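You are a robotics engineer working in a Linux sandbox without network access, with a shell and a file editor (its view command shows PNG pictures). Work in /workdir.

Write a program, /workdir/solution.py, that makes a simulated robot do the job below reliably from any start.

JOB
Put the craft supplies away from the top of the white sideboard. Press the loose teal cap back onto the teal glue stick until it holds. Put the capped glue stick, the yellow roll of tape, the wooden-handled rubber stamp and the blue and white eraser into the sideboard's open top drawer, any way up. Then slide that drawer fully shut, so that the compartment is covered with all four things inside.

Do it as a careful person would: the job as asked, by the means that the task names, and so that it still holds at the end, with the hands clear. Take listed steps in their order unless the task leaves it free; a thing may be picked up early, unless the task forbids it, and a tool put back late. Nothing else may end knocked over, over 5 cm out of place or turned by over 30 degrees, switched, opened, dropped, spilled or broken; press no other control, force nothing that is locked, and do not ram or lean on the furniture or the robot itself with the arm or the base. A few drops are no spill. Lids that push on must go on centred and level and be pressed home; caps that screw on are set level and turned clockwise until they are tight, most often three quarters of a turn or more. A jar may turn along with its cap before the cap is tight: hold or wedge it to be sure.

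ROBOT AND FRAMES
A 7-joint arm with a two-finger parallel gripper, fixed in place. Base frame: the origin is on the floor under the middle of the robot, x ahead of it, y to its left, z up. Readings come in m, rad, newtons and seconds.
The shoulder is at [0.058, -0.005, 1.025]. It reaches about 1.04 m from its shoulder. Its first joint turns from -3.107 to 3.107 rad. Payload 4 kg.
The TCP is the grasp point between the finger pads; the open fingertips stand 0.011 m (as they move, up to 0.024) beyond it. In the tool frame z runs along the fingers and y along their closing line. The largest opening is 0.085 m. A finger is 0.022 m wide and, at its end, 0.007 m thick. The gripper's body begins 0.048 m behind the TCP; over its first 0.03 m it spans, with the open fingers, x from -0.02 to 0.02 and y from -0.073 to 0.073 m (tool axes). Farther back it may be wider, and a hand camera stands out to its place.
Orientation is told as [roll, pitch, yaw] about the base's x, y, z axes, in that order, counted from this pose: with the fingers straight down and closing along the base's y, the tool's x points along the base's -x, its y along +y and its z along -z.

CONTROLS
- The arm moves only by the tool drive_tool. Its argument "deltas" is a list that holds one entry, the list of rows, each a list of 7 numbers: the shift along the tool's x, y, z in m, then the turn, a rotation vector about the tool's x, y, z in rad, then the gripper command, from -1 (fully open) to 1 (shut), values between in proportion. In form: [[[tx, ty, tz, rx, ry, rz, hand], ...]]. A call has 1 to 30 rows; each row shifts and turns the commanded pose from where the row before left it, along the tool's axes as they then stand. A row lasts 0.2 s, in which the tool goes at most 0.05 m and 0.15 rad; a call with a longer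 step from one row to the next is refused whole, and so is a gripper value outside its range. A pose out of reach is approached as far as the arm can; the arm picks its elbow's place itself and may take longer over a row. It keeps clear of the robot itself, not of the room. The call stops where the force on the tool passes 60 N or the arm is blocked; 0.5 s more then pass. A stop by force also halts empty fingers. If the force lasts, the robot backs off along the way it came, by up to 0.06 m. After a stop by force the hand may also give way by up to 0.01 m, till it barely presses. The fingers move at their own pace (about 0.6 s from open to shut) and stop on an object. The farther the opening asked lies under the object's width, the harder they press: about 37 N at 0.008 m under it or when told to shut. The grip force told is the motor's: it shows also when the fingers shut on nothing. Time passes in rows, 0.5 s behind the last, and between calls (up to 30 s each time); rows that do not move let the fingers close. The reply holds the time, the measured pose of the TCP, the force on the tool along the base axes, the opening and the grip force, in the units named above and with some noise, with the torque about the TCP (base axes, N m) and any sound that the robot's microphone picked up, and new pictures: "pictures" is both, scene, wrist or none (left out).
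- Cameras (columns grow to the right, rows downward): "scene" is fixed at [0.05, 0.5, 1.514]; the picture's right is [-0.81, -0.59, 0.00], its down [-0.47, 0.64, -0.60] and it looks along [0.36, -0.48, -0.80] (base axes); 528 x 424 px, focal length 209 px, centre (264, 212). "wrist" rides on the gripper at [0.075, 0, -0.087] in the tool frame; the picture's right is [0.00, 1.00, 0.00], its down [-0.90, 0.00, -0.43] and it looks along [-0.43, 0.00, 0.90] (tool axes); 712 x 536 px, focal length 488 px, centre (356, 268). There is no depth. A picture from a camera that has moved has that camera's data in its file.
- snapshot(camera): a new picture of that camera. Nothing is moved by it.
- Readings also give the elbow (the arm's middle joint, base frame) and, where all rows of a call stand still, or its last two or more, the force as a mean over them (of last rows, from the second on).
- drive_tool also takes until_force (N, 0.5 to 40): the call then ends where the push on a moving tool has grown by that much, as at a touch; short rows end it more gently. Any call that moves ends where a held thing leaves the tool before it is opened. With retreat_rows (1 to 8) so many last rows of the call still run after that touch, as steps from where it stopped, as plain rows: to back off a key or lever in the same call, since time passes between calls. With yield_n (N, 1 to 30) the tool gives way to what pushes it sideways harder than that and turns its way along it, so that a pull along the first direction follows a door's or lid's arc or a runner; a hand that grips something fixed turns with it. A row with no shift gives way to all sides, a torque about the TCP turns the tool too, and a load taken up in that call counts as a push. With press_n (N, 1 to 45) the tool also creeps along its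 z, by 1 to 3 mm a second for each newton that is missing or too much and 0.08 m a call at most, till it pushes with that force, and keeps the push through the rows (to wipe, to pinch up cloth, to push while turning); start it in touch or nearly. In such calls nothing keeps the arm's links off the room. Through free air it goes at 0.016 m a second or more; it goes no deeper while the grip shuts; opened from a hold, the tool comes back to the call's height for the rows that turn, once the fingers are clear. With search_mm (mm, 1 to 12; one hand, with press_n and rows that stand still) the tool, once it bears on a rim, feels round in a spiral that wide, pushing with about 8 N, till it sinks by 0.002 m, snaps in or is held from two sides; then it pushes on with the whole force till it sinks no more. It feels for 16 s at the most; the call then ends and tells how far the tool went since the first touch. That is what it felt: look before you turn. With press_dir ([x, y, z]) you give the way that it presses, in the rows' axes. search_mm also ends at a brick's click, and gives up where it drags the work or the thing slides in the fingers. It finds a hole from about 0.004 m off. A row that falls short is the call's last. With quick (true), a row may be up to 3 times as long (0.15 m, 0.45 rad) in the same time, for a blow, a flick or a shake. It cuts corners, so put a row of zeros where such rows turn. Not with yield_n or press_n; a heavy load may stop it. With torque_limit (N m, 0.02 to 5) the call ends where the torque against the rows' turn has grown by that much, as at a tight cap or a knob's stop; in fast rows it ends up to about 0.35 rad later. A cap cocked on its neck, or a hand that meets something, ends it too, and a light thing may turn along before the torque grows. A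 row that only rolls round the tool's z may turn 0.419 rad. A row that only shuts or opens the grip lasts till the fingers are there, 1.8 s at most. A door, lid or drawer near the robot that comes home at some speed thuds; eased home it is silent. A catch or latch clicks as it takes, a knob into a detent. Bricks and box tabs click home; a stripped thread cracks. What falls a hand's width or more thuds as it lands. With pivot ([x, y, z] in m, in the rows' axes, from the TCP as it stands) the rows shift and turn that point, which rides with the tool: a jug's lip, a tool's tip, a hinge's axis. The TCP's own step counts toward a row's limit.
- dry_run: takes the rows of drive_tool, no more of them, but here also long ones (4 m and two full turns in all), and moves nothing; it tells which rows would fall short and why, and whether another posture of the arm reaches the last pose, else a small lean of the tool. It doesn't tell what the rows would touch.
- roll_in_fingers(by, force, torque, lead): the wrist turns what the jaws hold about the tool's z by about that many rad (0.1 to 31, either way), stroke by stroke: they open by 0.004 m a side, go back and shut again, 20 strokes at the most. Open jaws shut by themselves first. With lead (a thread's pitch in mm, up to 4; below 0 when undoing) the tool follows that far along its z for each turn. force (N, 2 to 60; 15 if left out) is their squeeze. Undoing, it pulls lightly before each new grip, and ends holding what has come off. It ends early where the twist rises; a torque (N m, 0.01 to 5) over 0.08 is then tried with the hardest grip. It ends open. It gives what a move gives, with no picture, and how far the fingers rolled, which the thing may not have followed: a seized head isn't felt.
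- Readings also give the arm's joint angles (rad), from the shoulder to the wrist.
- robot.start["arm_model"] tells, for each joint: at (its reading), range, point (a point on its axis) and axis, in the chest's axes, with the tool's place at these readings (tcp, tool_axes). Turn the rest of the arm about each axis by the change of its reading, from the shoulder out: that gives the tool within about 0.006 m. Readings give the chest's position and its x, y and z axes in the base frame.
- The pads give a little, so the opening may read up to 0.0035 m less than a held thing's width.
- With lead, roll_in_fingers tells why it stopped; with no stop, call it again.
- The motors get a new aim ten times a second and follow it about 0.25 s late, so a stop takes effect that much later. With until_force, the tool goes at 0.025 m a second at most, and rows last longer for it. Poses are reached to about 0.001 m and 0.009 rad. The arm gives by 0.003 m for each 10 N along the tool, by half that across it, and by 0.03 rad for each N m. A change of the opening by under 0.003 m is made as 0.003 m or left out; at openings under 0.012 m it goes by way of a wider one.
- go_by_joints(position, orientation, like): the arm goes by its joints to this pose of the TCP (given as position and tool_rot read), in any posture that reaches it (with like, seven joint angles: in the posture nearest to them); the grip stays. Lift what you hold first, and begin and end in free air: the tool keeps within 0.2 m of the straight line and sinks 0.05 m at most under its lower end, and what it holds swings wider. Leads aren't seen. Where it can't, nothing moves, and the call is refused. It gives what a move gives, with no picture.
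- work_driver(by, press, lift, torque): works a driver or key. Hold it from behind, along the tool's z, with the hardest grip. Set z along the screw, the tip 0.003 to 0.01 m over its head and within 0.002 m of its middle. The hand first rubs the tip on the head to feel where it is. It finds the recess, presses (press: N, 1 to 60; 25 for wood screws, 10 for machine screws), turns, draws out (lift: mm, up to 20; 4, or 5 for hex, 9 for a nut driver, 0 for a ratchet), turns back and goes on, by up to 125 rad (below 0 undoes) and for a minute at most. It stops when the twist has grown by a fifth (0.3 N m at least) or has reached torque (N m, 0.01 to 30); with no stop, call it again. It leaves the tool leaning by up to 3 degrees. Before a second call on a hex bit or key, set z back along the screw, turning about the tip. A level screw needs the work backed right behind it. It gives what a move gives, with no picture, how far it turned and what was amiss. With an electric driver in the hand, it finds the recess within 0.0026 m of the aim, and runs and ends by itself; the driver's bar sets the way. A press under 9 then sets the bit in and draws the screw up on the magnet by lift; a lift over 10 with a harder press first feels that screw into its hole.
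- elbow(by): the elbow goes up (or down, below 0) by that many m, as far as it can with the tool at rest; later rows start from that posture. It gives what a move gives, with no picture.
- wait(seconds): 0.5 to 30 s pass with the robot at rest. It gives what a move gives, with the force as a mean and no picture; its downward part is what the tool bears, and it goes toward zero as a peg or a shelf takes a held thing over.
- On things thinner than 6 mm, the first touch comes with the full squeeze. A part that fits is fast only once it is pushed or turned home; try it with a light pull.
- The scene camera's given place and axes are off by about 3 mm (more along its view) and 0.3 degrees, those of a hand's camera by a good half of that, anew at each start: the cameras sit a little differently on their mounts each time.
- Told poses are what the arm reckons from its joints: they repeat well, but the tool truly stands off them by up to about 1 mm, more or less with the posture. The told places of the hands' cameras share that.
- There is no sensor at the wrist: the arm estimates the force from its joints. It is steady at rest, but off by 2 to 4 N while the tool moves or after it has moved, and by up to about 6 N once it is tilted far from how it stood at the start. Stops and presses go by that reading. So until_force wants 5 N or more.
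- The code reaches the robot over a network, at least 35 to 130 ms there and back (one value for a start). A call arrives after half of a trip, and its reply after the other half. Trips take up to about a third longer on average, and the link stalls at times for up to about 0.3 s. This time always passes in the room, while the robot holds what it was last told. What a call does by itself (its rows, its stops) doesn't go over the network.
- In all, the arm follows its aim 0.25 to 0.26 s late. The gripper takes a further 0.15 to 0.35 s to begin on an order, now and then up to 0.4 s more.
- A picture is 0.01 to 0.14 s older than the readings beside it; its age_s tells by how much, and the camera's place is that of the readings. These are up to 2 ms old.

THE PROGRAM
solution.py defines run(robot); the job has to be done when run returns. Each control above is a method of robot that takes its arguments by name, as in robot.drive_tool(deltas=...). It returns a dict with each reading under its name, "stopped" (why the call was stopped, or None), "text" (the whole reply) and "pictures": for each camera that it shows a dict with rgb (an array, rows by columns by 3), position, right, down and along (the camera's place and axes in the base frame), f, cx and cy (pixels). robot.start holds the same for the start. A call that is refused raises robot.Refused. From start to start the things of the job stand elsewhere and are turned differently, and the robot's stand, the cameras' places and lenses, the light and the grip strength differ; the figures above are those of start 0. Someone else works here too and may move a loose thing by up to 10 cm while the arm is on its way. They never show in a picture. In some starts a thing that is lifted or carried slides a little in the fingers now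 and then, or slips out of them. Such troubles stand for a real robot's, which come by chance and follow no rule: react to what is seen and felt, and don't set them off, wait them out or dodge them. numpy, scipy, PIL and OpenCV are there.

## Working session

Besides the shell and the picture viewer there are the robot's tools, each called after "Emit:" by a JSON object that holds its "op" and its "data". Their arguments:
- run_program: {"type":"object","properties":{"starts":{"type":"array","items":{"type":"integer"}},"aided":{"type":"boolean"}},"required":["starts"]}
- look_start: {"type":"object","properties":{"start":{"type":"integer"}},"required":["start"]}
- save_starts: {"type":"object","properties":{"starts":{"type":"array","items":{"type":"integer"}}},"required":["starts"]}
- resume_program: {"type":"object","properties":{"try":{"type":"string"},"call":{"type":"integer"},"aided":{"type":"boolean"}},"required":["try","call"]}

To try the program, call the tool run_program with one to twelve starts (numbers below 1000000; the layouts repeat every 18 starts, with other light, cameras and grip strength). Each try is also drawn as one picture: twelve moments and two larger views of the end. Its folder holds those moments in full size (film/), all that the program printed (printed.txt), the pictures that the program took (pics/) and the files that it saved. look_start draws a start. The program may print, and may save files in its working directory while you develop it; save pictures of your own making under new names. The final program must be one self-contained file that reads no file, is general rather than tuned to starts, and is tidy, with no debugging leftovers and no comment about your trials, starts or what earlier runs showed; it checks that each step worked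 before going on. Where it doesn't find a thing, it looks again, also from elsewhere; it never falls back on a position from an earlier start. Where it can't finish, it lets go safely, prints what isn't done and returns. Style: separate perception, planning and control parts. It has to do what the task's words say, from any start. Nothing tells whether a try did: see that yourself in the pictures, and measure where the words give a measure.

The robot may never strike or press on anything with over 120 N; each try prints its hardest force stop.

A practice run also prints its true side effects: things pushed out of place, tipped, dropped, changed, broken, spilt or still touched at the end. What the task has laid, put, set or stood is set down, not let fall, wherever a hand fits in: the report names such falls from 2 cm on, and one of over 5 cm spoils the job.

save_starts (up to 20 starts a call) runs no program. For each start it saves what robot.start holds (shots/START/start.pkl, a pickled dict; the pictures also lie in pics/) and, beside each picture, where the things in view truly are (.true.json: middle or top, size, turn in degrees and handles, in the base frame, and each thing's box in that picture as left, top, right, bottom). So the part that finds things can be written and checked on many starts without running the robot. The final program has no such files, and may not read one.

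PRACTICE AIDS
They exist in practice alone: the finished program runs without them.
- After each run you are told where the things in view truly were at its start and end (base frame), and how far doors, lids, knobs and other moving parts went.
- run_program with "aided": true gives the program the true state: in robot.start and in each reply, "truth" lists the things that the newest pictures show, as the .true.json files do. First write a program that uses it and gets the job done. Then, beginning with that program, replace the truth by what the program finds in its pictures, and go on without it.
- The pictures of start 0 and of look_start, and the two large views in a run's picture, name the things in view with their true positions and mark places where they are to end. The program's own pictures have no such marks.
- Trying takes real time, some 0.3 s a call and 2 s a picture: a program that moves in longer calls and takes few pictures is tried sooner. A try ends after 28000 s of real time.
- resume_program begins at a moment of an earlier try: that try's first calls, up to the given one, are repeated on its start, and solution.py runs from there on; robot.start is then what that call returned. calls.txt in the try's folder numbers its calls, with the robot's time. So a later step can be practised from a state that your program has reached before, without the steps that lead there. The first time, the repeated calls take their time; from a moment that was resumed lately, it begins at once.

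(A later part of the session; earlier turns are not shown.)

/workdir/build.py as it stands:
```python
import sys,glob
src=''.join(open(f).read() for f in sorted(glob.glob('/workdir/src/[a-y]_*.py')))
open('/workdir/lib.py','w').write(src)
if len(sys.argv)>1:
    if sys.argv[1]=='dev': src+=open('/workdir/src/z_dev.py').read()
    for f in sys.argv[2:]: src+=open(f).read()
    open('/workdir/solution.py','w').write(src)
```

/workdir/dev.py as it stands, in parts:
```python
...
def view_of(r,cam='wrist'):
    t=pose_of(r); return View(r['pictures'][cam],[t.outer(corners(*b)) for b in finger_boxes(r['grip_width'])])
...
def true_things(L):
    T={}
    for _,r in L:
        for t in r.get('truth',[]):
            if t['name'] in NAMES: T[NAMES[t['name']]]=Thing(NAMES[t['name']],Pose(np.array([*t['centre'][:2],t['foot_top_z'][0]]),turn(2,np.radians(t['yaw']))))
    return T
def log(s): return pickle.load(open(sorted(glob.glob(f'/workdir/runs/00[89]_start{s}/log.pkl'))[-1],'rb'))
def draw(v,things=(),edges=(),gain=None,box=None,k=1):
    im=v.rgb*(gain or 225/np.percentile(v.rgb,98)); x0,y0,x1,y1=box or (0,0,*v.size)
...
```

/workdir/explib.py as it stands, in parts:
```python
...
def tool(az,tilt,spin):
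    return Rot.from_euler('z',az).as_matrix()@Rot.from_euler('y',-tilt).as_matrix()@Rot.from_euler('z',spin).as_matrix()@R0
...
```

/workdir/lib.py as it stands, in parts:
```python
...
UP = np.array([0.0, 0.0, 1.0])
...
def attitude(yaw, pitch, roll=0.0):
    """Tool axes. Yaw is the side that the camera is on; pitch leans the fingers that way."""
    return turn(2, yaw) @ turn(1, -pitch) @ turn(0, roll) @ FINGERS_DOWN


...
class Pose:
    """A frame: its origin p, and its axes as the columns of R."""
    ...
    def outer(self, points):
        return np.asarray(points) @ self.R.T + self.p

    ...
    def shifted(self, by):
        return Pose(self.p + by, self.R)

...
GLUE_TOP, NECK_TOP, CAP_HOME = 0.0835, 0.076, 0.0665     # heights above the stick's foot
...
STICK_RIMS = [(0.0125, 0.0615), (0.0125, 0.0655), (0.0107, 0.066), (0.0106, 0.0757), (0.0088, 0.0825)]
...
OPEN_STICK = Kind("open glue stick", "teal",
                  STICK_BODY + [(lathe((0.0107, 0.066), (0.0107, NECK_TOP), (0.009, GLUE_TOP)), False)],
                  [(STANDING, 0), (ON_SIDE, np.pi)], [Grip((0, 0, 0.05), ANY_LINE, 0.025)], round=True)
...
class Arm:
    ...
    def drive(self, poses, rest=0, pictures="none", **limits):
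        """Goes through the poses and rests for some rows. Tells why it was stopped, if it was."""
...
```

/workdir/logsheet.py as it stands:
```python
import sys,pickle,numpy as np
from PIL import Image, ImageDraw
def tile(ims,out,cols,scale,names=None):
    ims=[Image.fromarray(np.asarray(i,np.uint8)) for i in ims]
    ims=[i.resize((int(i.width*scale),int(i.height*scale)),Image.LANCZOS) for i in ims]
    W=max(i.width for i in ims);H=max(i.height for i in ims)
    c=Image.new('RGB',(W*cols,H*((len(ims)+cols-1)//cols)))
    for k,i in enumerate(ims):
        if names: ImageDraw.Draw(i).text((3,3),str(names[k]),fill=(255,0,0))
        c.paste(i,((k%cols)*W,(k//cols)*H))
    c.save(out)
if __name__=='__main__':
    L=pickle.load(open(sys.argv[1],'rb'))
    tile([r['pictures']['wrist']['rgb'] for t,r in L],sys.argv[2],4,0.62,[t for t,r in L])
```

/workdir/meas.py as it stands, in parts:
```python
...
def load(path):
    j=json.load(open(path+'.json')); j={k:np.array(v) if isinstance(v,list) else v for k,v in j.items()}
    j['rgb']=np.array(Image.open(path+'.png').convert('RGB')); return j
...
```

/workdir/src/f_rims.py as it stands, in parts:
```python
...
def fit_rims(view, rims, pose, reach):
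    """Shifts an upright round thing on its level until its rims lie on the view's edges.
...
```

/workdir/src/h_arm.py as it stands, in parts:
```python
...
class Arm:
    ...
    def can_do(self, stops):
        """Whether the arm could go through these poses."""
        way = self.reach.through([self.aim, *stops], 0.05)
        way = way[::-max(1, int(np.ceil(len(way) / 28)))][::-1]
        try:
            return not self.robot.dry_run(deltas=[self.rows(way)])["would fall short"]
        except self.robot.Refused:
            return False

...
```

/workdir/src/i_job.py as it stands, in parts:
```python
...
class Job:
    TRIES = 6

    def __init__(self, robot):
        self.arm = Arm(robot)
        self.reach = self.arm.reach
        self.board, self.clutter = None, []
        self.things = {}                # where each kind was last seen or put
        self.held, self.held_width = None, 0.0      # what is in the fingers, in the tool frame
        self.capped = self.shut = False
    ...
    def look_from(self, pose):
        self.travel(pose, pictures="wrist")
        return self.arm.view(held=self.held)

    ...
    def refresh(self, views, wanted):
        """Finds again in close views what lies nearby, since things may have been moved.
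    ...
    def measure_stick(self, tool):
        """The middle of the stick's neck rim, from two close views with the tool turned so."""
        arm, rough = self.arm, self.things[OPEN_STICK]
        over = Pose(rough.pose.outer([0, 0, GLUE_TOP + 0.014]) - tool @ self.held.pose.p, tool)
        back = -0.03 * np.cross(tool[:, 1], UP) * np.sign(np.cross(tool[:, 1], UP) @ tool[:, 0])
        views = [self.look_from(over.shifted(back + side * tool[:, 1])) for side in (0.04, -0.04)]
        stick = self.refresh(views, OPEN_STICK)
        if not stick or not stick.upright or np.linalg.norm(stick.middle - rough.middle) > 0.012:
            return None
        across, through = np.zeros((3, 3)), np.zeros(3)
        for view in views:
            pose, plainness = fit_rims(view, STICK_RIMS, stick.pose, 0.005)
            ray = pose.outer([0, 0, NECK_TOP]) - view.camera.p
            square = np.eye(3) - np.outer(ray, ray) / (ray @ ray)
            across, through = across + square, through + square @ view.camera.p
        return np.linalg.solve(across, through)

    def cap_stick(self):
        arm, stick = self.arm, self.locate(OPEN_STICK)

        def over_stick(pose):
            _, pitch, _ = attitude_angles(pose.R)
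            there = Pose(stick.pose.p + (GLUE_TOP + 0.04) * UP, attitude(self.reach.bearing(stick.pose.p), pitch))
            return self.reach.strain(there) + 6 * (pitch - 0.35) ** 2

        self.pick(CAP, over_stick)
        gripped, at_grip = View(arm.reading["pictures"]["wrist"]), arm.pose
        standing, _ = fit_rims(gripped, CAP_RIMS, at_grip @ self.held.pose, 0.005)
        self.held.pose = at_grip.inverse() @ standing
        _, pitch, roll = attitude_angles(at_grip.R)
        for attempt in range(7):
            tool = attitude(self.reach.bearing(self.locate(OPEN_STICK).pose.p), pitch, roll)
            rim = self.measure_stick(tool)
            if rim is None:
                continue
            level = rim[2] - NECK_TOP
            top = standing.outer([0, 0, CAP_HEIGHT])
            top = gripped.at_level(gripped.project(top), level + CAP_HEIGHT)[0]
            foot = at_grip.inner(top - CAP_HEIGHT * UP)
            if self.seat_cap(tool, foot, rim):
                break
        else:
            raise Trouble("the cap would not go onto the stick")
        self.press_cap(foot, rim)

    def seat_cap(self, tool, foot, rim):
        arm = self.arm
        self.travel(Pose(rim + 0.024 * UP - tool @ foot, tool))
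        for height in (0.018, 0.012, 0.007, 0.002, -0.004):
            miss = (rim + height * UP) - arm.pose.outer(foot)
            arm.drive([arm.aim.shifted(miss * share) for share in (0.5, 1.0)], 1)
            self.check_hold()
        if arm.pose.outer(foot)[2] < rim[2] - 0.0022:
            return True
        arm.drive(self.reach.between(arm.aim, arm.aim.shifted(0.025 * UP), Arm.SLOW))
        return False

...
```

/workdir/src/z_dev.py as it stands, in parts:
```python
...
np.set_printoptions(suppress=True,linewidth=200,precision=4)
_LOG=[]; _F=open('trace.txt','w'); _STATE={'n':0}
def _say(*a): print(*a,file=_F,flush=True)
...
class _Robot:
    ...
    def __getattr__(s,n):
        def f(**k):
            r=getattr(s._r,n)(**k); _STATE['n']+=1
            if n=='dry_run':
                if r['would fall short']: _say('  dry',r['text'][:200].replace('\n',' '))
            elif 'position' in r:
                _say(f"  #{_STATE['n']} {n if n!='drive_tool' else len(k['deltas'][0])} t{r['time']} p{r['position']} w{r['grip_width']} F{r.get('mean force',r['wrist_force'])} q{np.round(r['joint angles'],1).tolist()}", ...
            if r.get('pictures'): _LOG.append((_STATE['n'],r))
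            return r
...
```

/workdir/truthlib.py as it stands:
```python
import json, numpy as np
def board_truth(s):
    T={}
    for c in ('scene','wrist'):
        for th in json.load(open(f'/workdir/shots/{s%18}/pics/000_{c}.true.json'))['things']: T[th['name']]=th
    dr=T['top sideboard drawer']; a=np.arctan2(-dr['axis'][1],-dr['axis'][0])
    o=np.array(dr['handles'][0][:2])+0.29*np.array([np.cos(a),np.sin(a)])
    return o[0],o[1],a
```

```bash
cd /workdir && sed -i 's/\["would fall short"\]/.get("would fall short")/' src/h_arm.py && sed -i "s/if r\['would fall short'\]/if r.get('would fall short')/" src/z_dev.py && python build.py dev; wc -l src/*; cat runs/009_start0/trace.txt | head -30
```

```text
   94 src/a_head.py
  182 src/b_models.py
  124 src/c_view.py
  112 src/d_board.py
  161 src/e_find.py
   32 src/f_rims.py
  231 src/g_plan.py
   98 src/h_arm.py
  321 src/i_job.py
   48 src/z_dev.py
 1403 total
>run _
>find_sideboard _
  #1 30 t7.4 p[0.4836, 0.2794, 1.1344] w0.0853 F[-2.6, -0.6, -2.2] q[0.5, 0.1, -0.3, 1.6, 0.4, 1.0, -0.6]   
  #2 3 t8.8 p[0.4836, 0.2794, 1.1345] w0.0853 F[-2.66, -0.79, -2.1] q[0.5, 0.1, -0.3, 1.6, 0.4, 1.0, -0.6]   PIC1
=fit_sideboard [<board [-0.01, -0.631, -0.276, 0.277]> 0.6005]
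=fit_sideboard [<board [-0.01, -0.631, -0.276, 0.277]> 0.6008]
=fit_sideboard [<board [-0.002, -0.633, -0.271, 0.277]> 0.591]
=find_sideboard _
>survey _ _
  #3 9 t13.3 p[0.6458, 0.3867, 1.0963] w0.0853 F[-0.73, -0.06, -2.23] q[0.6, 0.5, -0.2, 1.3, 0.6, 0.7, -0.8]   PIC2
  #4 10 t16.1 p[0.6406, 0.1728, 1.0963] w0.0853 F[-2.19, -0.57, -0.71] q[0.2, 0.3, -0.2, 1.7, 0.5, 0.5, -0.6]   PIC3
  #5 10 t18.8 p[0.6375, -0.0375, 1.0956] w0.0853 F[-1.9, -1.12, -0.09] q[-0.4, 0.2, -0.3, 1.8, 0.1, 0.4, -0.0]   PIC4
=fit_sideboard [<board [-0.002, -0.637, -0.273, 0.281]> 0.6303]
=find <cap [0.7302, 0.2074, 0.812] up1.00 L0.80>
=find <open glue stick [0.8247, 0.2124, 0.8418] up1.00 L0.73>
=find <open glue stick [0.8247, 0.2124, 0.8418] up1.00 L0.73>
=find <cap [0.7302, 0.2074, 0.812] up1.00 L0.80>
=find <tape [0.7682, 0.284, 0.8075] up1.00 L0.72>
=find <stamp [0.7986, 0.0937, 0.839] up1.00 L0.88>
=find <eraser [0.9197, -0.0292, 0.806] up1.00 L0.68>
>cap_stick _
>locate _ open glue stick
=locate <open glue stick [0.8247, 0.2124, 0.8418] up1.00 L0.73>
>pick _ cap _
>locate _ cap
=locate <cap [0.7302, 0.2074, 0.812] up1.00 L0.80>
=plan_grasps [<grasp <[0.7232, 0.2049, 0.829] [0.35, 0.45, 0.0]> 0.026 0.052> <grasp <[0.7229, 0.2061, 0.829] [0.17, 0.45, 0.0]> 0.026 0.052> ..]
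!can_do KeyError 'would fall short'
!pick KeyError 'would fall short'
!cap_stick KeyError 'would fall short'
```

Emit:
{"op": "run_program", "data": {"starts": [0], "aided": true}}

```text
start 0: the program ran to its end; ended at 869 s after 269 calls; force stops 0; side effects: none; picture: runs/010_start0/film.png
truly, at the start (base frame, m): glue stick middle [0.823, 0.212, 0.842], turned 88.0 degrees; washi tape roll middle [0.767, 0.284, 0.807], turned -105.0 degrees; top sideboard drawer inside top [0.58, 0.27, 0.576], turned -90.0 degrees; rubber stamp middle [0.798, 0.094, 0.839], turned 67.0 degrees; eraser middle [0.921, -0.029, 0.806], turned 137.0 degrees; top sideboard drawer middle [0.518, 0.27, 0.628], slid to 0.28 (shut 0.0, open 0.348); sponge middle [0.728, -0.11, 0.816]
truly, at the end (base frame, m): glue stick middle [0.823, 0.212, 0.842], turned 88.0 degrees; washi tape roll middle [0.767, 0.284, 0.807], turned -105.0 degrees; top sideboard drawer inside top [0.58, 0.27, 0.576], turned -90.0 degrees; rubber stamp middle [0.798, 0.094, 0.839], turned 67.0 degrees; eraser middle [0.921, -0.029, 0.806], turned 137.0 degrees; top sideboard drawer middle [0.518, 0.27, 0.628], slid to 0.28 (shut 0.0, open 0.348); measuring jug middle [0.975, 0.287, 0.872], turned -62.0 degrees; kitchen scale tare button middle [0.712, 0.442, 0.819], slid to -0.0 (shut 0.0, open 0.002); tall glass middle [0.986, 0.086, 0.875], turned 0.0 degrees; kitchen scale middle [0.798, 0.497, 0.809], turned -90.0 degrees; water mister middle [1.008, 0.497, 0.912], turned -90.0 degrees; water mister trigger middle [1.008, 0.528, 0.98], turned to -0.0 degrees (shut 0.0, open 20.0); sponge middle [0.728, -0.11, 0.816]; Advent journal cover middle [0.938, -0.131, 0.819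], turned to -0.0 degrees (shut 0.0, open 175.0); Advent journal middle [0.938, -0.129, 0.81], turned -90.0 degrees
truly, parts that move: top sideboard drawer slides from 0 (shut) to 348 (open) mm: 280 at the start, 280 to 280 on the way, 280 at the end; kitchen scale tare button slides from 0 (shut) to 2 (open) mm: -0 at the start, -0 to -0 on the way, -0 at the end; water mister trigger turns from 0 (shut) to 20 (open) degrees: -0 at the start, -0 to -0 on the way, -0 at the end; Advent journal cover turns from 0 (shut) to 175 (open) degrees: -0 at the start, -0 to -0 on the way, -0 at the end; middle sideboard drawer slides from 0 (shut) to 348 (open) mm: 0 at the start, 0 to 0 on the way, 0 at the end
Trying again: the cap would not go onto the stick.
Trying again: the cap would not go onto the stick.
Trying again: the cap would not go onto the stick.
Trying again: the cap would not go onto the stick.
Trying again: the cap would not go onto the stick.
Trying again: the cap would not go onto the stick.
)
         ~~~~^^^^^^^^^^^^^^^
  File "solution.py", line 1355, in run
    Job(robot).run()
    ~~~~~~~~~~~~~~^^
  File "solution.py", line 1377, in g
    try: r=f(*a,**k)
           ~^^^^^^^^
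  File "solution.py", line 1343, in run
    self.persist(self.cap_stick)
    ~~~~~~~~~~~~^^^^^^^^^^^^^^^^
  File "solution.py", line 1339, in persist
    raise Trouble("gave up")
<run_path>.Trouble: gave up
```

```bash
cd /workdir && sed -n 24,75p runs/010_start0/trace.txt | cut -c1-170
```

```text
>pick _ cap _
>locate _ cap
=locate <cap [0.7303, 0.2076, 0.812] up1.00 L0.80>
=plan_grasps [<grasp <[0.7234, 0.2051, 0.829] [0.35, 0.45, 0.0]> 0.026 0.052> <grasp <[0.7231, 0.2063, 0.829] [0.17, 0.45, 0.0]> 0.026 0.052> ..]
=can_do True
  #7 12 t24.6 p[0.7051, 0.199, 0.9343] w0.0853 F[-1.45, -1.05, -1.02] q[0.1, 0.7, -0.3, 1.4, 0.3, 0.7, -0.2]   PIC5
>refresh _ [_] cap
=find <cap [0.7308, 0.2069, 0.812] up1.00 L0.94>
=find <open glue stick [0.8254, 0.2119, 0.8418] up1.00 L0.69>
=find <tape [0.7684, 0.2851, 0.8075] up1.00 L0.75>
=find <stamp [0.7984, 0.0931, 0.839] up1.00 L0.85>
=find None
=refresh <cap [0.7308, 0.2069, 0.812] up1.00 L0.94>
=plan_grasps [<grasp <[0.7239, 0.2043, 0.829] [0.35, 0.45, 0.0]> 0.026 0.052> <grasp <[0.7235, 0.2056, 0.829] [0.17, 0.45, 0.0]> 0.026 0.052> ..]
  #8 3 t26.8 p[0.7059, 0.1982, 0.9347] w0.0519 F[-0.55, -1.1, -0.49] q[0.1, 0.7, -0.3, 1.4, 0.3, 0.7, -0.2]   
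  #9 6 t28.6 p[0.719, 0.203, 0.8562] w0.0519 F[-1.43, -1.56, 0.61] q[0.1, 0.8, -0.3, 1.4, 0.3, 0.5, -0.2]   
  #10 6 t30.4 p[0.7241, 0.2049, 0.8296] w0.0519 F[-2.3, -1.2, 0.9] q[0.2, 0.9, -0.2, 1.4, 0.3, 0.5, -0.2] until_force=8   
  #11 5 t32.5 p[0.7239, 0.2052, 0.8295] w0.0264 F[-2.23, -1.2, 0.86] q[0.2, 0.9, -0.2, 1.4, 0.3, 0.5, -0.2]   PIC6
=fit_rims [<[0.73, 0.208, 0.8] [0.0, -0.0, 3.14]> 0.6901]
>locate _ open glue stick
=locate <open glue stick [0.8246, 0.2117, 0.8418] up1.00 L0.72>
>measure_stick _ arr
  #12 11 t35.4 p[0.8002, 0.163, 0.928] w0.0264 F[-0.64, -0.19, -0.21] q[0.1, 0.9, -0.3, 1.0, 0.3, 0.8, -0.1]   PIC7
  #13 8 t37.7 p[0.7784, 0.2398, 0.9278] w0.0264 F[-0.42, -0.99, 0.05] q[0.2, 0.9, -0.2, 1.0, 0.3, 0.8, -0.2]   PIC8
>refresh _ [_ _] open glue stick
=find None
=find <tape [0.7675, 0.286, 0.8075] up1.00 L0.78>
=find <stamp [0.8051, 0.0995, 0.839] up1.00 L0.65>
=find None
>locate _ open glue stick
>survey _
  #14 16 t41.9 p[0.6487, 0.3881, 1.0966] w0.0264 F[-3.18, -0.1, -2.29] q[0.7, 0.5, -0.1, 1.3, 0.5, 0.7, -0.7]   PIC9
  #15 14 t45.3 p[0.6447, 0.1743, 1.096] w0.0264 F[-2.97, -1.19, -2.11] q[0.3, 0.3, -0.1, 1.7, 0.4, 0.5, -0.5]   PIC10
  #16 14 t48.8 p[0.6432, -0.0355, 1.0958] w0.0264 F[-1.62, -2.14, -1.65] q[-0.2, 0.2, -0.1, 1.7, -0.0, 0.4, 0.1]   PIC11
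=find <open glue stick [0.8251, 0.2116, 0.8418] up1.00 L0.72>
=find <tape [0.768, 0.2842, 0.8075] up1.00 L0.72>
=find <stamp [0.7988, 0.0938, 0.839] up1.00 L0.88>
=find <eraser [0.9226, -0.03, 0.806] up1.00 L0.68>
=locate <open glue stick [0.8251, 0.2116, 0.8418] up1.00 L0.72>
>measure_stick _ arr
  #17 18 t53.6 p[0.8007, 0.1629, 0.9277] w0.0264 F[-0.75, -0.12, 0.9] q[0.1, 0.9, -0.1, 1.0, 0.1, 0.8, 0.0]   PIC12
  #18 8 t55.9 p[0.7792, 0.2401, 0.9278] w0.0264 F[-2.0, -1.18, -0.3] q[0.3, 0.9, -0.1, 1.0, 0.1, 0.8, -0.1]   PIC13
>refresh _ [_ _] open glue stick
=find None
=find <tape [0.7673, 0.2857, 0.8075] up1.00 L0.77>
=find <stamp [0.8052, 0.1004, 0.839] up1.00 L0.63>
=find None
>locate _ open glue stick
>survey _
  #19 16 t60.1 p[0.6488, 0.3882, 1.0972] w0.0264 F[-2.99, -0.3, -1.27] q[0.8, 0.5, 0.1, 1.3, 0.4, 0.7, -0.6]   PIC14
  #20 14 t63.6 p[0.6446, 0.175, 1.0963] w0.0264 F[-2.22, -0.59, -0.74] q[0.4, 0.3, 0.1, 1.7, 0.3, 0.5, -0.4]   PIC15
  #21 14 t67.1 p[0.643, -0.0353, 1.0957] w0.0264 F[-0.42, -0.95, -0.98] q[-0.1, 0.2, 0.0, 1.8, -0.1, 0.5, 0.1]   PIC16
```

```bash
cd /workdir && cat > pics.py <<'E'
from dev import *
L=pickle.load(open(f'runs/{sys.argv[1]}/log.pkl','rb')); idx=[int(a) for a in sys.argv[2:]] or range(len(L))
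n=len(idx); cols=min(n,2 if n<=4 else 3 if n<=6 else 4 if n<=12 else 6)
tile([draw(view_of(L[i][1])) for i in idx],'v/a.png',cols,min(1,1700/712/cols),[f'{i} #{L[i][0]}' for i in idx])
E
python pics.py 010_start0 7 8
```

```text
(no output)
```

View /workdir/v/a.png

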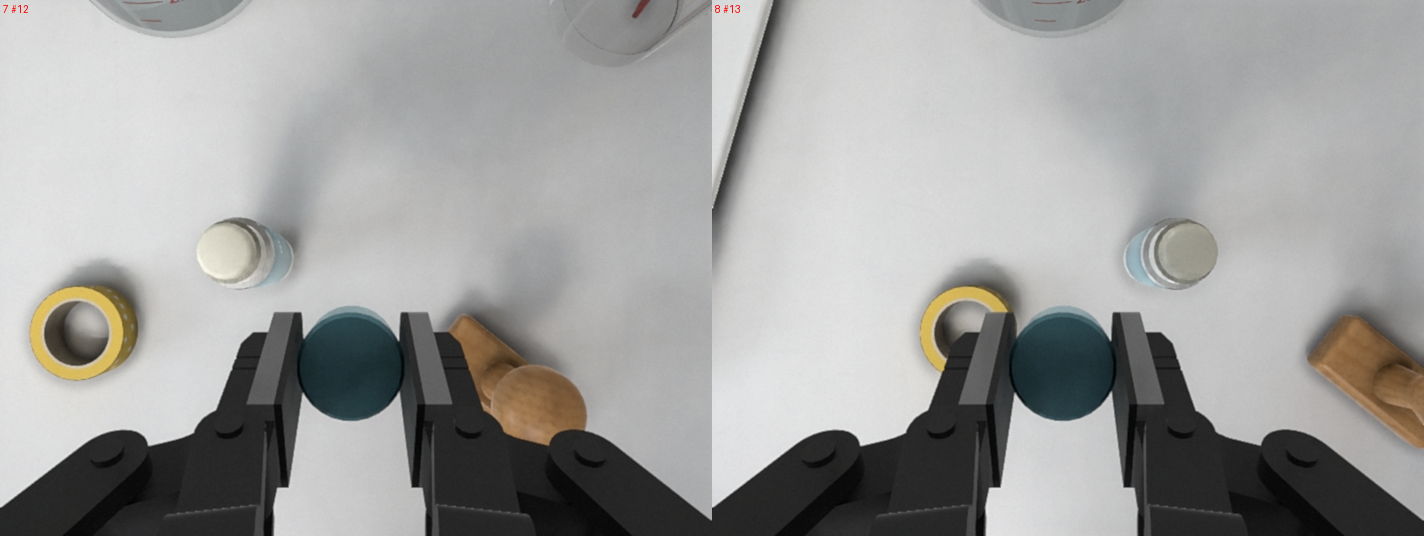

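```bash
cd /workdir && python - <<'E'
s=open('src/i_job.py').read()
a=s.index('        stick = self.refresh(views, OPEN_STICK)'); b=s.index('    def cap_stick')
s=s[:a]+'''        rim = neck_rim(views, rough.pose)
        if rim is None:
            del self.things[OPEN_STICK]
        else:
            rough.pose = Pose(np.array([*rim[:2], rough.pose.p[2]]), np.eye(3))
        return rim

'''+s[b:]
s=s.replace('''        back = -0.03 * np.cross(tool[:, 1], UP) * np.sign(np.cross(tool[:, 1], UP) @ tool[:, 0])
''','''        back = 0.025 * np.cross(tool[:, 1], UP)
''')
s=s.replace("for side in (0.04, -0.04)]","for side in (0.045, -0.045)]")
s=s.replace('''        views = [self.look_from(over.shifted(back''','''        sides = np.array([0.045, -0.045]) * (1 if (arm.pose.p - over.p) @ tool[:, 1] > 0 else -1)
        views = [self.look_from(over.shifted(back''').replace("for side in (0.045, -0.045)]","for side in sides]")
s=s.replace("    TRIES = 6","    TRIES = 2")
open('src/i_job.py','w').write(s)
s=open('src/f_rims.py').read()
s+='''

def neck_rim(views, near):
    """The middle of an upright open stick's neck rim, where the sight lines of close views cross.
    None if they do not show it near the pose given."""
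    squares, eyes = [], [view.camera.p for view in views]
    for view in views:
        pose, plainness = fit_rims(view, STICK_RIMS, near, 0.008)
        if plainness < 0.33:
            return None
        ray = pose.outer([0, 0, NECK_TOP]) - view.camera.p
        squares.append(np.eye(3) - np.outer(ray, ray) / (ray @ ray))
    rim = np.linalg.solve(sum(squares), sum(square @ eye for square, eye in zip(squares, eyes)))
    apart = max(np.linalg.norm(square @ (rim - eye)) for square, eye in zip(squares, eyes))
    return rim if apart < 0.0006 and abs(rim[2] - near.p[2] - NECK_TOP) < 0.008 else None
'''
open('src/f_rims.py','w').write(s)
E
python build.py dev; python -c "
from dev import *
R=attitude(0,.4); print(np.cross(R[:,1],UP))"
```

```text
[-1.  0.  0.]
```

Emit:
{"op": "run_program", "data": {"starts": [0], "aided": true}}

```text
start 0: the program ran to its end; ended at 193 s after 75 calls; force stops 0; side effects: none; picture: runs/011_start0/film.png
truly, at the start (base frame, m): glue stick middle [0.823, 0.212, 0.842], turned 88.0 degrees; washi tape roll middle [0.767, 0.284, 0.807], turned -105.0 degrees; top sideboard drawer inside top [0.58, 0.27, 0.576], turned -90.0 degrees; rubber stamp middle [0.798, 0.094, 0.839], turned 67.0 degrees; eraser middle [0.921, -0.029, 0.806], turned 137.0 degrees; top sideboard drawer middle [0.518, 0.27, 0.628], slid to 0.28 (shut 0.0, open 0.348); sponge middle [0.728, -0.11, 0.816]
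truly, at the end (base frame, m): top sideboard drawer middle [0.798, 0.27, 0.628], slid to -0.0 (shut 0.0, open 0.348); kitchen scale tare button middle [0.712, 0.442, 0.819], slid to -0.0 (shut 0.0, open 0.002); kitchen scale middle [0.798, 0.497, 0.809], turned -90.0 degrees; measuring jug middle [0.968, 0.287, 0.872], turned -60.0 degrees; art brush middle [0.972, 0.101, 0.924], turned 94.0 degrees
truly, parts that move: top sideboard drawer slides from 0 (shut) to 348 (open) mm: 280 at the start, -0 to 280 on the way, -0 at the end; kitchen scale tare button slides from 0 (shut) to 2 (open) mm: -0 at the start, -0 to -0 on the way, -0 at the end; water mister trigger turns from 0 (shut) to 20 (open) degrees: -0 at the start, -0 to -0 on the way, -0 at the end; Advent journal cover turns from 0 (shut) to 175 (open) degrees: -0 at the start, -0 to -0 on the way, -0 at the end; middle sideboard drawer slides from 0 (shut) to 348 (open) mm: 0 at the start, 0 to 0 on the way, 0 at the end; right sideboard door turns from 0 (shut) to 108 (open) degrees: 0 at the start, 0 to 0 on the way, 0 at the end
```

```bash
cd /workdir && sed -n '38,$p' runs/011_start0/trace.txt | grep -v "can_do True\|locate\|=find" | cut -c1-200 | sed 's/, /,/g'
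```

```text
  #8 3 t26.4 p[0.7052,0.1985,0.9353] w0.0519 F[-1.52,-0.51,0.69] q[0.1,0.7,-0.3,1.4,0.3,0.7,-0.1]   
  #9 6 t28.2 p[0.719,0.203,0.8561] w0.0525 F[0.04,-0.8,-1.64] q[0.1,0.8,-0.3,1.4,0.3,0.5,-0.2]   
  #10 6 t30.1 p[0.7239,0.2059,0.8297] w0.0519 F[-2.8,0.0,1.0] q[0.2,0.9,-0.2,1.4,0.3,0.5,-0.2] until_force=8   
  #11 5 t32.3 p[0.7241,0.2052,0.8301] w0.0264 F[-2.42,0.22,-0.48] q[0.2,0.9,-0.2,1.4,0.3,0.5,-0.2]   PIC6
=fit_rims [<[0.73,0.2076,0.8] [0.0,-0.0,3.14]> 0.6928]
>measure_stick _ arr
  #12 10 t35.0 p[0.782,0.2474,0.9288] w0.0264 F[-0.72,-0.49,-0.76] q[0.2,0.9,-0.2,0.9,0.3,0.9,-0.2]   PIC7
  #13 9 t37.5 p[0.8064,0.1604,0.928] w0.0264 F[0.68,-0.38,-0.95] q[0.1,0.9,-0.3,0.9,0.2,0.9,-0.1]   PIC8
=fit_rims [<[0.8242,0.2109,0.8] [0.0,-0.0,3.14]> 0.4956]
=fit_rims [<[0.8234,0.2127,0.8] [0.0,-0.0,3.14]> 0.5205]
=measure_stick [0.8238,0.2118,0.8796]
>seat_cap _ arr [-0.0051,-0.0002,0.0269] [0.8238,0.2118,0.8796]
  #14 7 t39.9 p[0.8166,0.2102,0.9307] w0.0264 F[-0.92,-0.49,-0.24] q[0.2,1.0,-0.3,0.8,0.3,0.9,-0.1]   
  #15 3 t41.1 p[0.8175,0.2093,0.9242] w0.0264 F[-1.1,0.3,0.1] q[0.2,1.0,-0.3,0.8,0.3,0.9,-0.1]   
  #16 3 t42.4 p[0.8169,0.2101,0.9181] w0.0264 F[-2.2,-1.4,-1.8] q[0.2,1.0,-0.2,0.8,0.3,0.9,-0.1]   
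  #17 3 t43.8 p[0.818,0.2094,0.9132] w0.0264 F[-2.6,-1.4,-2.3] q[0.2,1.0,-0.2,0.8,0.3,0.9,-0.1]   
  #18 3 t45.0 p[0.8162,0.2095,0.9083] w0.0264 F[-1.7,-1.3,-1.6] q[0.2,1.0,-0.2,0.8,0.3,0.9,-0.1]   
  #19 3 t46.3 p[0.8171,0.2099,0.902] w0.0264 F[-0.7,-1.1,-1.9] q[0.2,1.0,-0.2,0.8,0.3,0.9,-0.1]   
=seat_cap True
>press_cap _ [-0.0051,-0.0002,0.0269] [0.8238,0.2118,0.8796]
  #20 7 t48.4 p[0.8188,0.2101,0.8968] w0.0264 F[-2.0,-0.4,0.4] q[0.2,1.0,-0.3,0.9,0.3,0.8,-0.1] until_force=18 stopped in row 7: the force on the tool changed by as much as was asked; the co
  #21 3 t49.6 p[0.8177,0.2097,0.9162] w0.0264 F[-2.0,-2.4,-0.8] q[0.2,1.0,-0.3,0.8,0.3,0.9,-0.1]   
>stow _ glue stick
>set_down _ [[[0.4583,0.1123,0.576] 0.2432] [[0.4583,0.1323,0.576] 0.2252] ..] [0]
=plan_set_downs [<[0.5343,0.2691,0.6728] [0.52,0.46,0.0]> <[0.5343,0.2891,0.6728] [0.52,0.46,0.0]> ..]
  #23 27 t55.9 p[0.5293,0.268,0.7063] w0.0264 F[-1.79,-0.05,-0.91] q[0.6,0.9,0.1,2.0,0.4,-0.2,-0.4]   
  #24 3 t57.2 p[0.5341,0.2688,0.7028] w0.0264 F[-1.53,-0.71,-2.31] q[0.6,0.9,0.1,2.0,0.4,-0.2,-0.4]   
  #25 9 t59.6 p[0.5354,0.2691,0.6725] w0.0264 F[-1.8,0.2,-0.7] q[0.6,1.0,0.1,2.0,0.3,-0.3,-0.4] until_force=6 stopped in row 9: the force on the tool changed by as much as was asked; the com
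>let_go _
  #26 5 t61.7 p[0.5341,0.2691,0.6724] w0.0461 F[-1.31,0.62,-2.2] q[0.6,1.0,0.1,2.0,0.3,-0.3,-0.4]   
  #27 6 t63.5 p[0.5338,0.2691,0.7123] w0.0461 F[-1.0,-0.5,-0.2] q[0.6,0.9,0.1,2.0,0.4,-0.2,-0.4]   
  #28 7 t65.5 p[0.5346,0.2688,0.9098] w0.0461 F[-2.57,-1.01,-0.94] q[0.3,0.5,-0.3,1.9,0.3,0.4,-0.3]   
>stow _ tape
>pick _ tape
=plan_grasps [<grasp <[0.7645,0.2827,0.8276] [0.35,0.35,0.0]> 0.041 0.067> <grasp <[0.7648,0.2821,0.8276] [0.52,0.35,0.0]> 0.041 0.067> ..]
  #30 10 t69.1 p[0.7494,0.2786,0.9339] w0.0853 F[-0.07,-1.1,-1.06] q[0.3,0.9,-0.3,0.9,0.3,1.0,-0.2]   PIC9
>refresh _ [_] tape
=refresh <tape [0.7686,0.2836,0.8075] up1.00 L0.68>
=plan_grasps [<grasp <[0.7648,0.2823,0.8276] [0.35,0.35,0.0]> 0.041 0.067> <grasp <[0.7651,0.2816,0.8276] [0.52,0.35,0.0]> 0.041 0.067> ..]
  #31 3 t71.1 p[0.7494,0.2786,0.9342] w0.0673 F[-0.54,-1.37,-1.9] q[0.3,0.9,-0.3,0.9,0.3,1.0,-0.2]   
  #32 6 t73.0 p[0.7601,0.282,0.8537] w0.0673 F[-1.16,-2.11,-3.48] q[0.3,1.0,-0.2,0.9,0.3,0.9,-0.2]   
  #33 6 t74.8 p[0.7642,0.2835,0.8273] w0.0673 F[-2.8,-1.7,-0.1] q[0.3,1.1,-0.2,0.9,0.3,0.9,-0.2] until_force=8   
  #34 5 t77.0 p[0.7644,0.2836,0.8276] w0.042 F[-2.7,-1.7,0.39] q[0.3,1.1,-0.2,0.9,0.3,0.8,-0.2]   PIC10
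>set_down _ [[[0.4583,0.1123,0.576] 0.2432] [[0.4583,0.1323,0.576] 0.2252] ..] [0 -0.15]
=plan_set_downs [<[0.535,0.1902,0.6037] [0.52,0.35,0.0]> <[0.5345,0.1711,0.6037] [0.26,0.35,-0.0]> ..]
  #36 26 t83.7 p[0.534,0.1904,0.6339] w0.042 F[-0.36,-0.3,-0.62] q[0.4,1.0,0.0,2.0,0.4,-0.2,-0.2]   
  #37 9 t86.0 p[0.534,0.1908,0.6034] w0.042 F[-1.5,-1.8,0.3] q[0.4,1.1,0.0,1.9,0.4,-0.3,-0.2] until_force=6 stopped in row 8: the force on the tool changed by as much as was asked; the comma
>let_go _
  #38 5 t88.0 p[0.5341,0.1907,0.6034] w0.0621 F[-1.36,-1.89,-0.15] q[0.4,1.1,0.0,1.9,0.4,-0.3,-0.2]   
  #39 6 t89.9 p[0.5345,0.1904,0.6437] w0.0621 F[-0.9,-1.0,0.5] q[0.3,1.0,0.0,2.0,0.4,-0.2,-0.2]   
  #40 9 t92.3 p[0.5343,0.1895,0.9102] w0.0621 F[-1.42,-0.92,0.92] q[0.0,0.5,-0.4,1.9,0.3,0.5,-0.1]   
>stow _ stamp
>pick _ stamp
=plan_grasps [<grasp <[0.7976,0.0942,0.864] [0.11,0.35,-0.0]> 0.032 0.058> <grasp <[0.7976,0.094,0.864] [0.29,0.35,0.0]> 0.032 0.058> ..]
  #42 11 t95.9 p[0.7825,0.0913,0.9712] w0.0853 F[-1.77,-1.12,-0.55] q[0.0,0.8,-0.3,0.9,0.2,1.1,-0.1]   PIC11
>refresh _ [_] stamp
=refresh <stamp [0.7991,0.0941,0.839] up1.00 L0.95>
=plan_grasps [<grasp <[0.7981,0.094,0.864] [0.12,0.35,0.0]> 0.032 0.058> <grasp <[0.798,0.0942,0.864] [-0.05,0.35,0.0]> 0.032 0.058> ..]
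  #43 3 t97.5 p[0.7829,0.0901,0.971] w0.0583 F[-2.21,-1.58,-1.76] q[0.0,0.9,-0.3,0.9,0.2,1.1,-0.1]   
  #44 6 t99.3 p[0.7945,0.0919,0.8904] w0.0583 F[-1.76,-0.67,0.31] q[0.0,0.9,-0.2,1.0,0.3,0.9,-0.1]   
  #45 6 t101.2 p[0.7987,0.0934,0.8642] w0.0583 F[-1.4,-0.3,0.6] q[0.0,1.0,-0.2,1.0,0.3,0.9,-0.1] until_force=8   
  #46 5 t103.2 p[0.7991,0.0925,0.8646] w0.0304 F[-2.01,-0.48,1.94] q[0.0,1.0,-0.2,1.0,0.3,0.9,-0.1]   PIC12
>set_down _ [[[0.4583,0.1123,0.576] 0.2432] [[0.4583,0.1323,0.576] 0.2252] ..] [0]
=plan_set_downs [<[0.5387,0.372,0.6408] [0.79,0.35,0.0]> <[0.5386,0.3721,0.6408] [0.52,0.35,0.0]> ..]
  #48 30 t110.5 p[0.5395,0.3718,0.6707] w0.0307 F[-2.4,-2.7,-1.0] q[0.5,1.0,-0.1,1.6,0.5,0.1,-0.3]   
  #49 2 t111.5 p[0.5394,0.3715,0.6712] w0.0304 F[-2.02,-2.54,-1.17] q[0.5,1.0,-0.1,1.6,0.5,0.1,-0.3]   
  #50 9 t113.9 p[0.539,0.3724,0.6402] w0.0307 F[-0.9,-0.8,-1.5] q[0.6,1.1,-0.1,1.6,0.5,0.1,-0.3] until_force=6 stopped in row 8: the force on the tool changed by as much as was asked; the co
>let_go _
  #51 5 t115.9 p[0.5395,0.3715,0.6402] w0.0508 F[-0.63,-0.19,-1.92] q[0.6,1.1,-0.1,1.6,0.5,0.1,-0.3]   
  #52 6 t117.8 p[0.5393,0.3717,0.68] w0.0508 F[-0.9,-3.1,-0.1] q[0.5,1.0,-0.2,1.6,0.5,0.1,-0.2]   
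  #53 8 t120.0 p[0.5392,0.3719,0.9108] w0.0508 F[-2.33,-1.21,-1.28] q[0.4,0.6,-0.4,1.5,0.3,0.7,-0.1]   
>stow _ eraser
>pick _ eraser
=plan_grasps [<grasp <[0.9166,-0.0264,0.827] [-0.68,0.85,0.0]> 0.022 0.036> <grasp <[0.9166,-0.0264,0.827] [-0.68,0.85,0.0]> 0.022 0.048> ..]
  #55 19 t125.4 p[0.8898,-0.0063,0.9217] w0.0847 F[-0.65,-2.12,-0.17] q[0.4,1.1,0.5,0.9,0.3,0.7,-1.1]   PIC13
>refresh _ [_] eraser
=refresh <eraser [0.9228,-0.0296,0.806] up1.00 L0.76>
=plan_grasps [<grasp <[0.9176,-0.0247,0.827] [-0.76,0.85,-0.0]> 0.022 0.036> <grasp <[0.9176,-0.0247,0.827] [-0.76,0.85,-0.0]> 0.022 0.048> ..]
  #56 3 t127.3 p[0.8925,-0.0033,0.9216] w0.036 F[-0.73,-2.06,0.79] q[0.4,1.1,0.6,0.7,0.3,0.9,-1.2]   
  #57 6 t129.2 p[0.9111,-0.0211,0.8496] w0.036 F[-1.21,-0.93,0.79] q[0.4,1.3,0.6,0.7,0.2,0.8,-1.2]   
  #58 6 t131.0 p[0.9166,-0.0271,0.8262] w0.036 F[-0.1,-0.4,-1.5] q[0.3,1.3,0.6,0.6,0.2,0.8,-1.2] until_force=8   
  #59 5 t133.1 p[0.9172,-0.0264,0.8269] w0.022 F[-0.47,-0.74,0.47] q[0.3,1.3,0.6,0.6,0.2,0.8,-1.2]   PIC14
>set_down _ [[[0.4583,0.1123,0.576] 0.2432] [[0.4583,0.1323,0.576] 0.2252] ..] [0 -0.15]
=plan_set_downs [<[0.5568,0.1348,0.6081] [-1.05,0.7,-0.0]> <[0.5761,0.1342,0.6081] [-0.79,0.7,-0.0]> ..]
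  #61 30 t157.7 p[0.5568,0.1327,0.6815] w0.022 F[0.9,-0.2,0.6] q[1.1,1.2,0.7,1.6,0.1,0.5,-1.9]   
  #62 4 t159.1 p[0.5563,0.133,0.6374] w0.022 F[-0.37,-0.69,0.06] q[1.1,1.3,0.7,1.6,0.1,0.5,-1.9]   
  #63 9 t161.6 p[0.5569,0.1331,0.6068] w0.022 F[-1.4,-2.1,1.6] q[1.0,1.4,0.6,1.6,0.1,0.5,-1.9] until_force=6 stopped in row 9: the force on the tool changed by as much as was asked; the comm
>let_go _
  #64 5 t163.6 p[0.5567,0.1331,0.6067] w0.0415 F[-1.59,-2.13,0.84] q[1.0,1.4,0.6,1.6,0.1,0.5,-1.9]   
  #65 6 t165.4 p[0.5563,0.1328,0.6473] w0.0415 F[-2.3,-1.4,0.5] q[1.1,1.3,0.7,1.6,0.1,0.5,-1.9]   
  #66 9 t167.9 p[0.5556,0.1329,0.9105] w0.0415 F[-0.53,-2.19,1.39] q[1.1,0.8,0.8,1.6,0.2,0.9,-1.7]   
>inspect_drawer _
  #67 16 t171.8 p[0.5072,0.3326,0.9248] w0.0415 F[-4.08,-0.22,-1.15] q[0.8,0.5,0.1,1.8,0.3,0.5,-0.6]   PIC15
  #68 8 t174.0 p[0.4946,0.1867,0.916] w0.0415 F[-1.69,-1.34,-0.79] q[0.9,0.3,0.5,2.2,0.5,0.0,-0.8]   PIC16
>shut_drawer _
  #70 12 t178.0 p[0.3295,0.2727,0.7569] w0.0 F[-0.99,0.39,-0.37] q[1.3,0.7,0.4,2.3,0.2,0.1,-1.1]   
  #71 30 t184.7 p[0.5482,0.2724,0.7517] w0.0 F[-5.0,-1.4,-1.3] q[1.2,1.0,0.7,2.0,0.2,-0.2,-1.1]   
  #72 6 t186.5 p[0.594,0.2725,0.7518] w0.0 F[-5.7,-0.4,-0.8] q[1.1,1.0,0.7,1.9,0.2,-0.2,-1.1]   
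  #73 10 t189.1 p[0.6264,0.273,0.7533] w0.0 F[-4.3,-1.7,-1.7] q[1.0,1.0,0.6,1.8,0.2,-0.1,-1.1] until_force=15 stopped in row 10: the force on the tool changed by as much as was asked; the co
  #74 5 t190.7 p[0.5669,0.2723,0.7522] w0.0 F[-2.31,-2.9,-0.99] q[1.2,1.0,0.7,2.0,0.2,-0.2,-1.1]   
  #75 8 t193.0 p[0.5658,0.2732,0.9524] w0.0 F[-1.84,-0.94,0.11] q[1.2,0.5,0.7,1.9,0.3,0.3,-1.0]   
```

View /workdir/runs/011_start0/film.png

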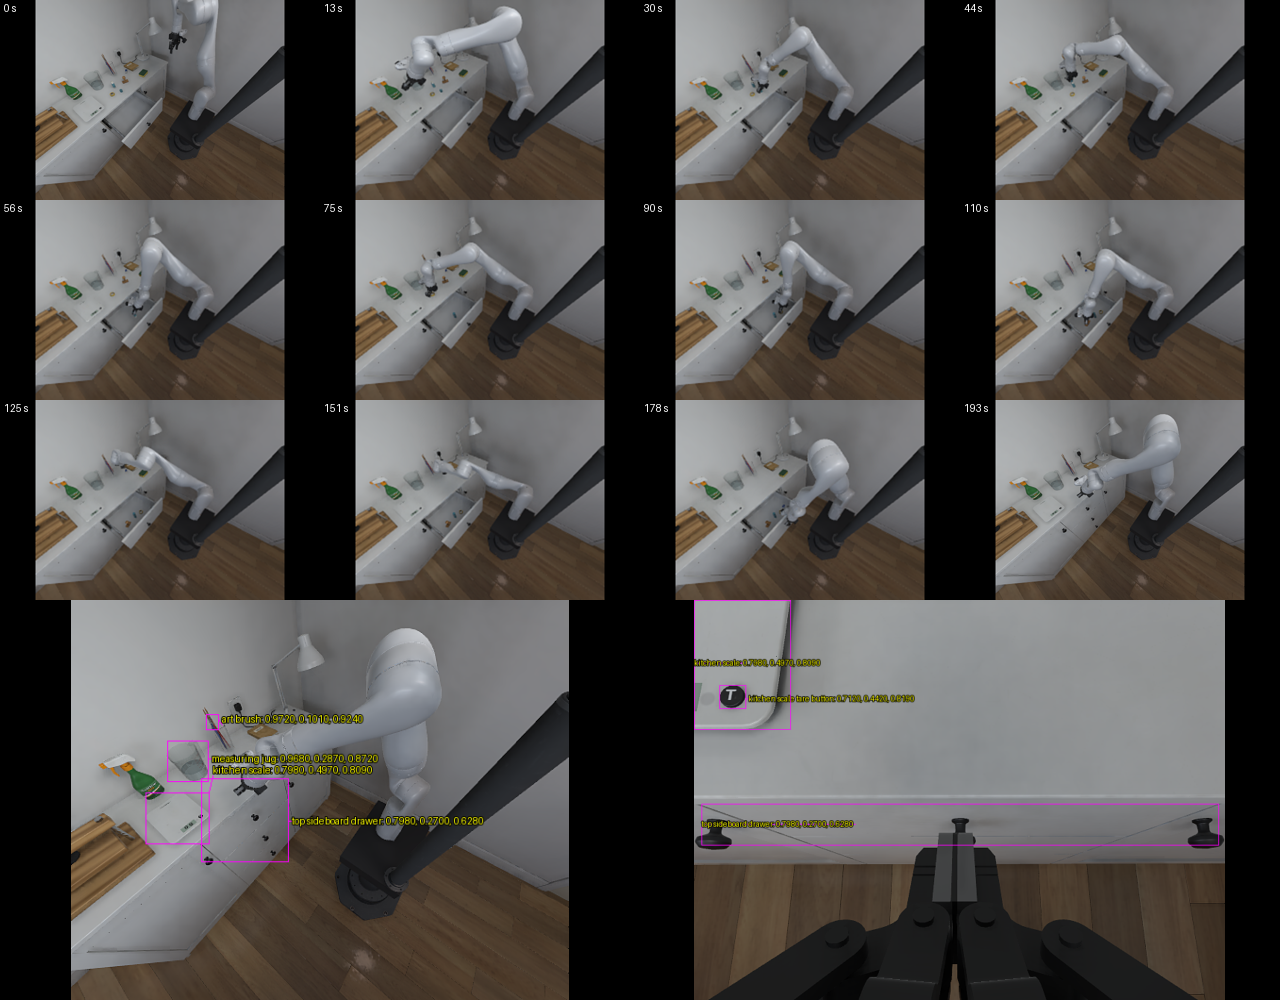

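```bash
cd /workdir && python - <<'E'
s=open('src/i_job.py').read()
s=s.replace('''            arm.drive([arm.aim.shifted(miss * share) for share in (0.5, 1.0)], 1)
''','''            arm.drive([arm.aim.shifted(miss * [0.5, 0.5, 1] * share) for share in (0.5, 1.0)], 1)
            _say("miss", height, np.round(tool.T[1] @ (arm.pose.outer(foot) - rim) * 1e3, 2), np.round(np.cross(UP, tool.T[1]) @ (arm.pose.outer(foot) - rim) * 1e3, 2), np.round((arm.pose.outer(foot) - rim)[2] * 1e3, 2))
''')
open('src/i_job.py','w').write(s)
s=open('src/z_dev.py').read()
s=s.replace("r['stopped'] or '',r.get('heard') or ''","('STOP:'+r['stopped'].split(':',1)[-1][:70]) if r['stopped'] else '',('HEARD:'+str(r['heard'])) if r.get('heard') else '',f\"g{r['grasp_force']}\"")
s=s.replace("if r.get('pictures'): _LOG","""for t in r.get('truth',[]):
                if t['name'] in _NAMES and r.get('pictures'):
                    old=_STATE.get(t['name']); _STATE[t['name']]=t
                    if old and np.linalg.norm(np.subtract(old['centre'],t['centre']))>.003 and np.linalg.norm(np.subtract(t['centre'],r['position']))>.05: _say('  TRUTH',t['name'],old['centre'],'->',t['centre'],'tilt',t['tilt'])
            if r.get('pictures'): _LOG""")
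s=s.replace("_LOG=[];","_NAMES=('glue stick cap','glue stick','washi tape roll','rubber stamp','eraser'); _LOG=[];")
open('src/z_dev.py','w').write(s)
E
python build.py dev; cat > ev.sh <<'E'
#!/bin/bash
# key events of the runs with a given number
for d in runs/$1_start*; do echo "== $d $(grep -c '  #' $d/trace.txt) calls"; grep -E "^!|TRUTH.*\], *tilt|HEARD|STOP|  dry|^miss|=seat|Error|^note" $d/trace.txt | grep -v "until_force=6 STOP: the force on the tool changed" | grep -vE "TRUTH.*-> \[[^]]*, 0\.(5|6)[0-9]*\] tilt [0-3]$" | sed -E 's/, /,/g; s/ F\[[^]]*\] q\[[^]]*\]//; s/the force on the tool changed by as much as was asked[^A-Z]*/force /' | awk '/^miss/{printf "(%s %s %s) ",$3,$4,$5; next}{print}' | uniq | cut -c1-220; done
E
chmod +x ev.sh
```

```text
(no output)
```

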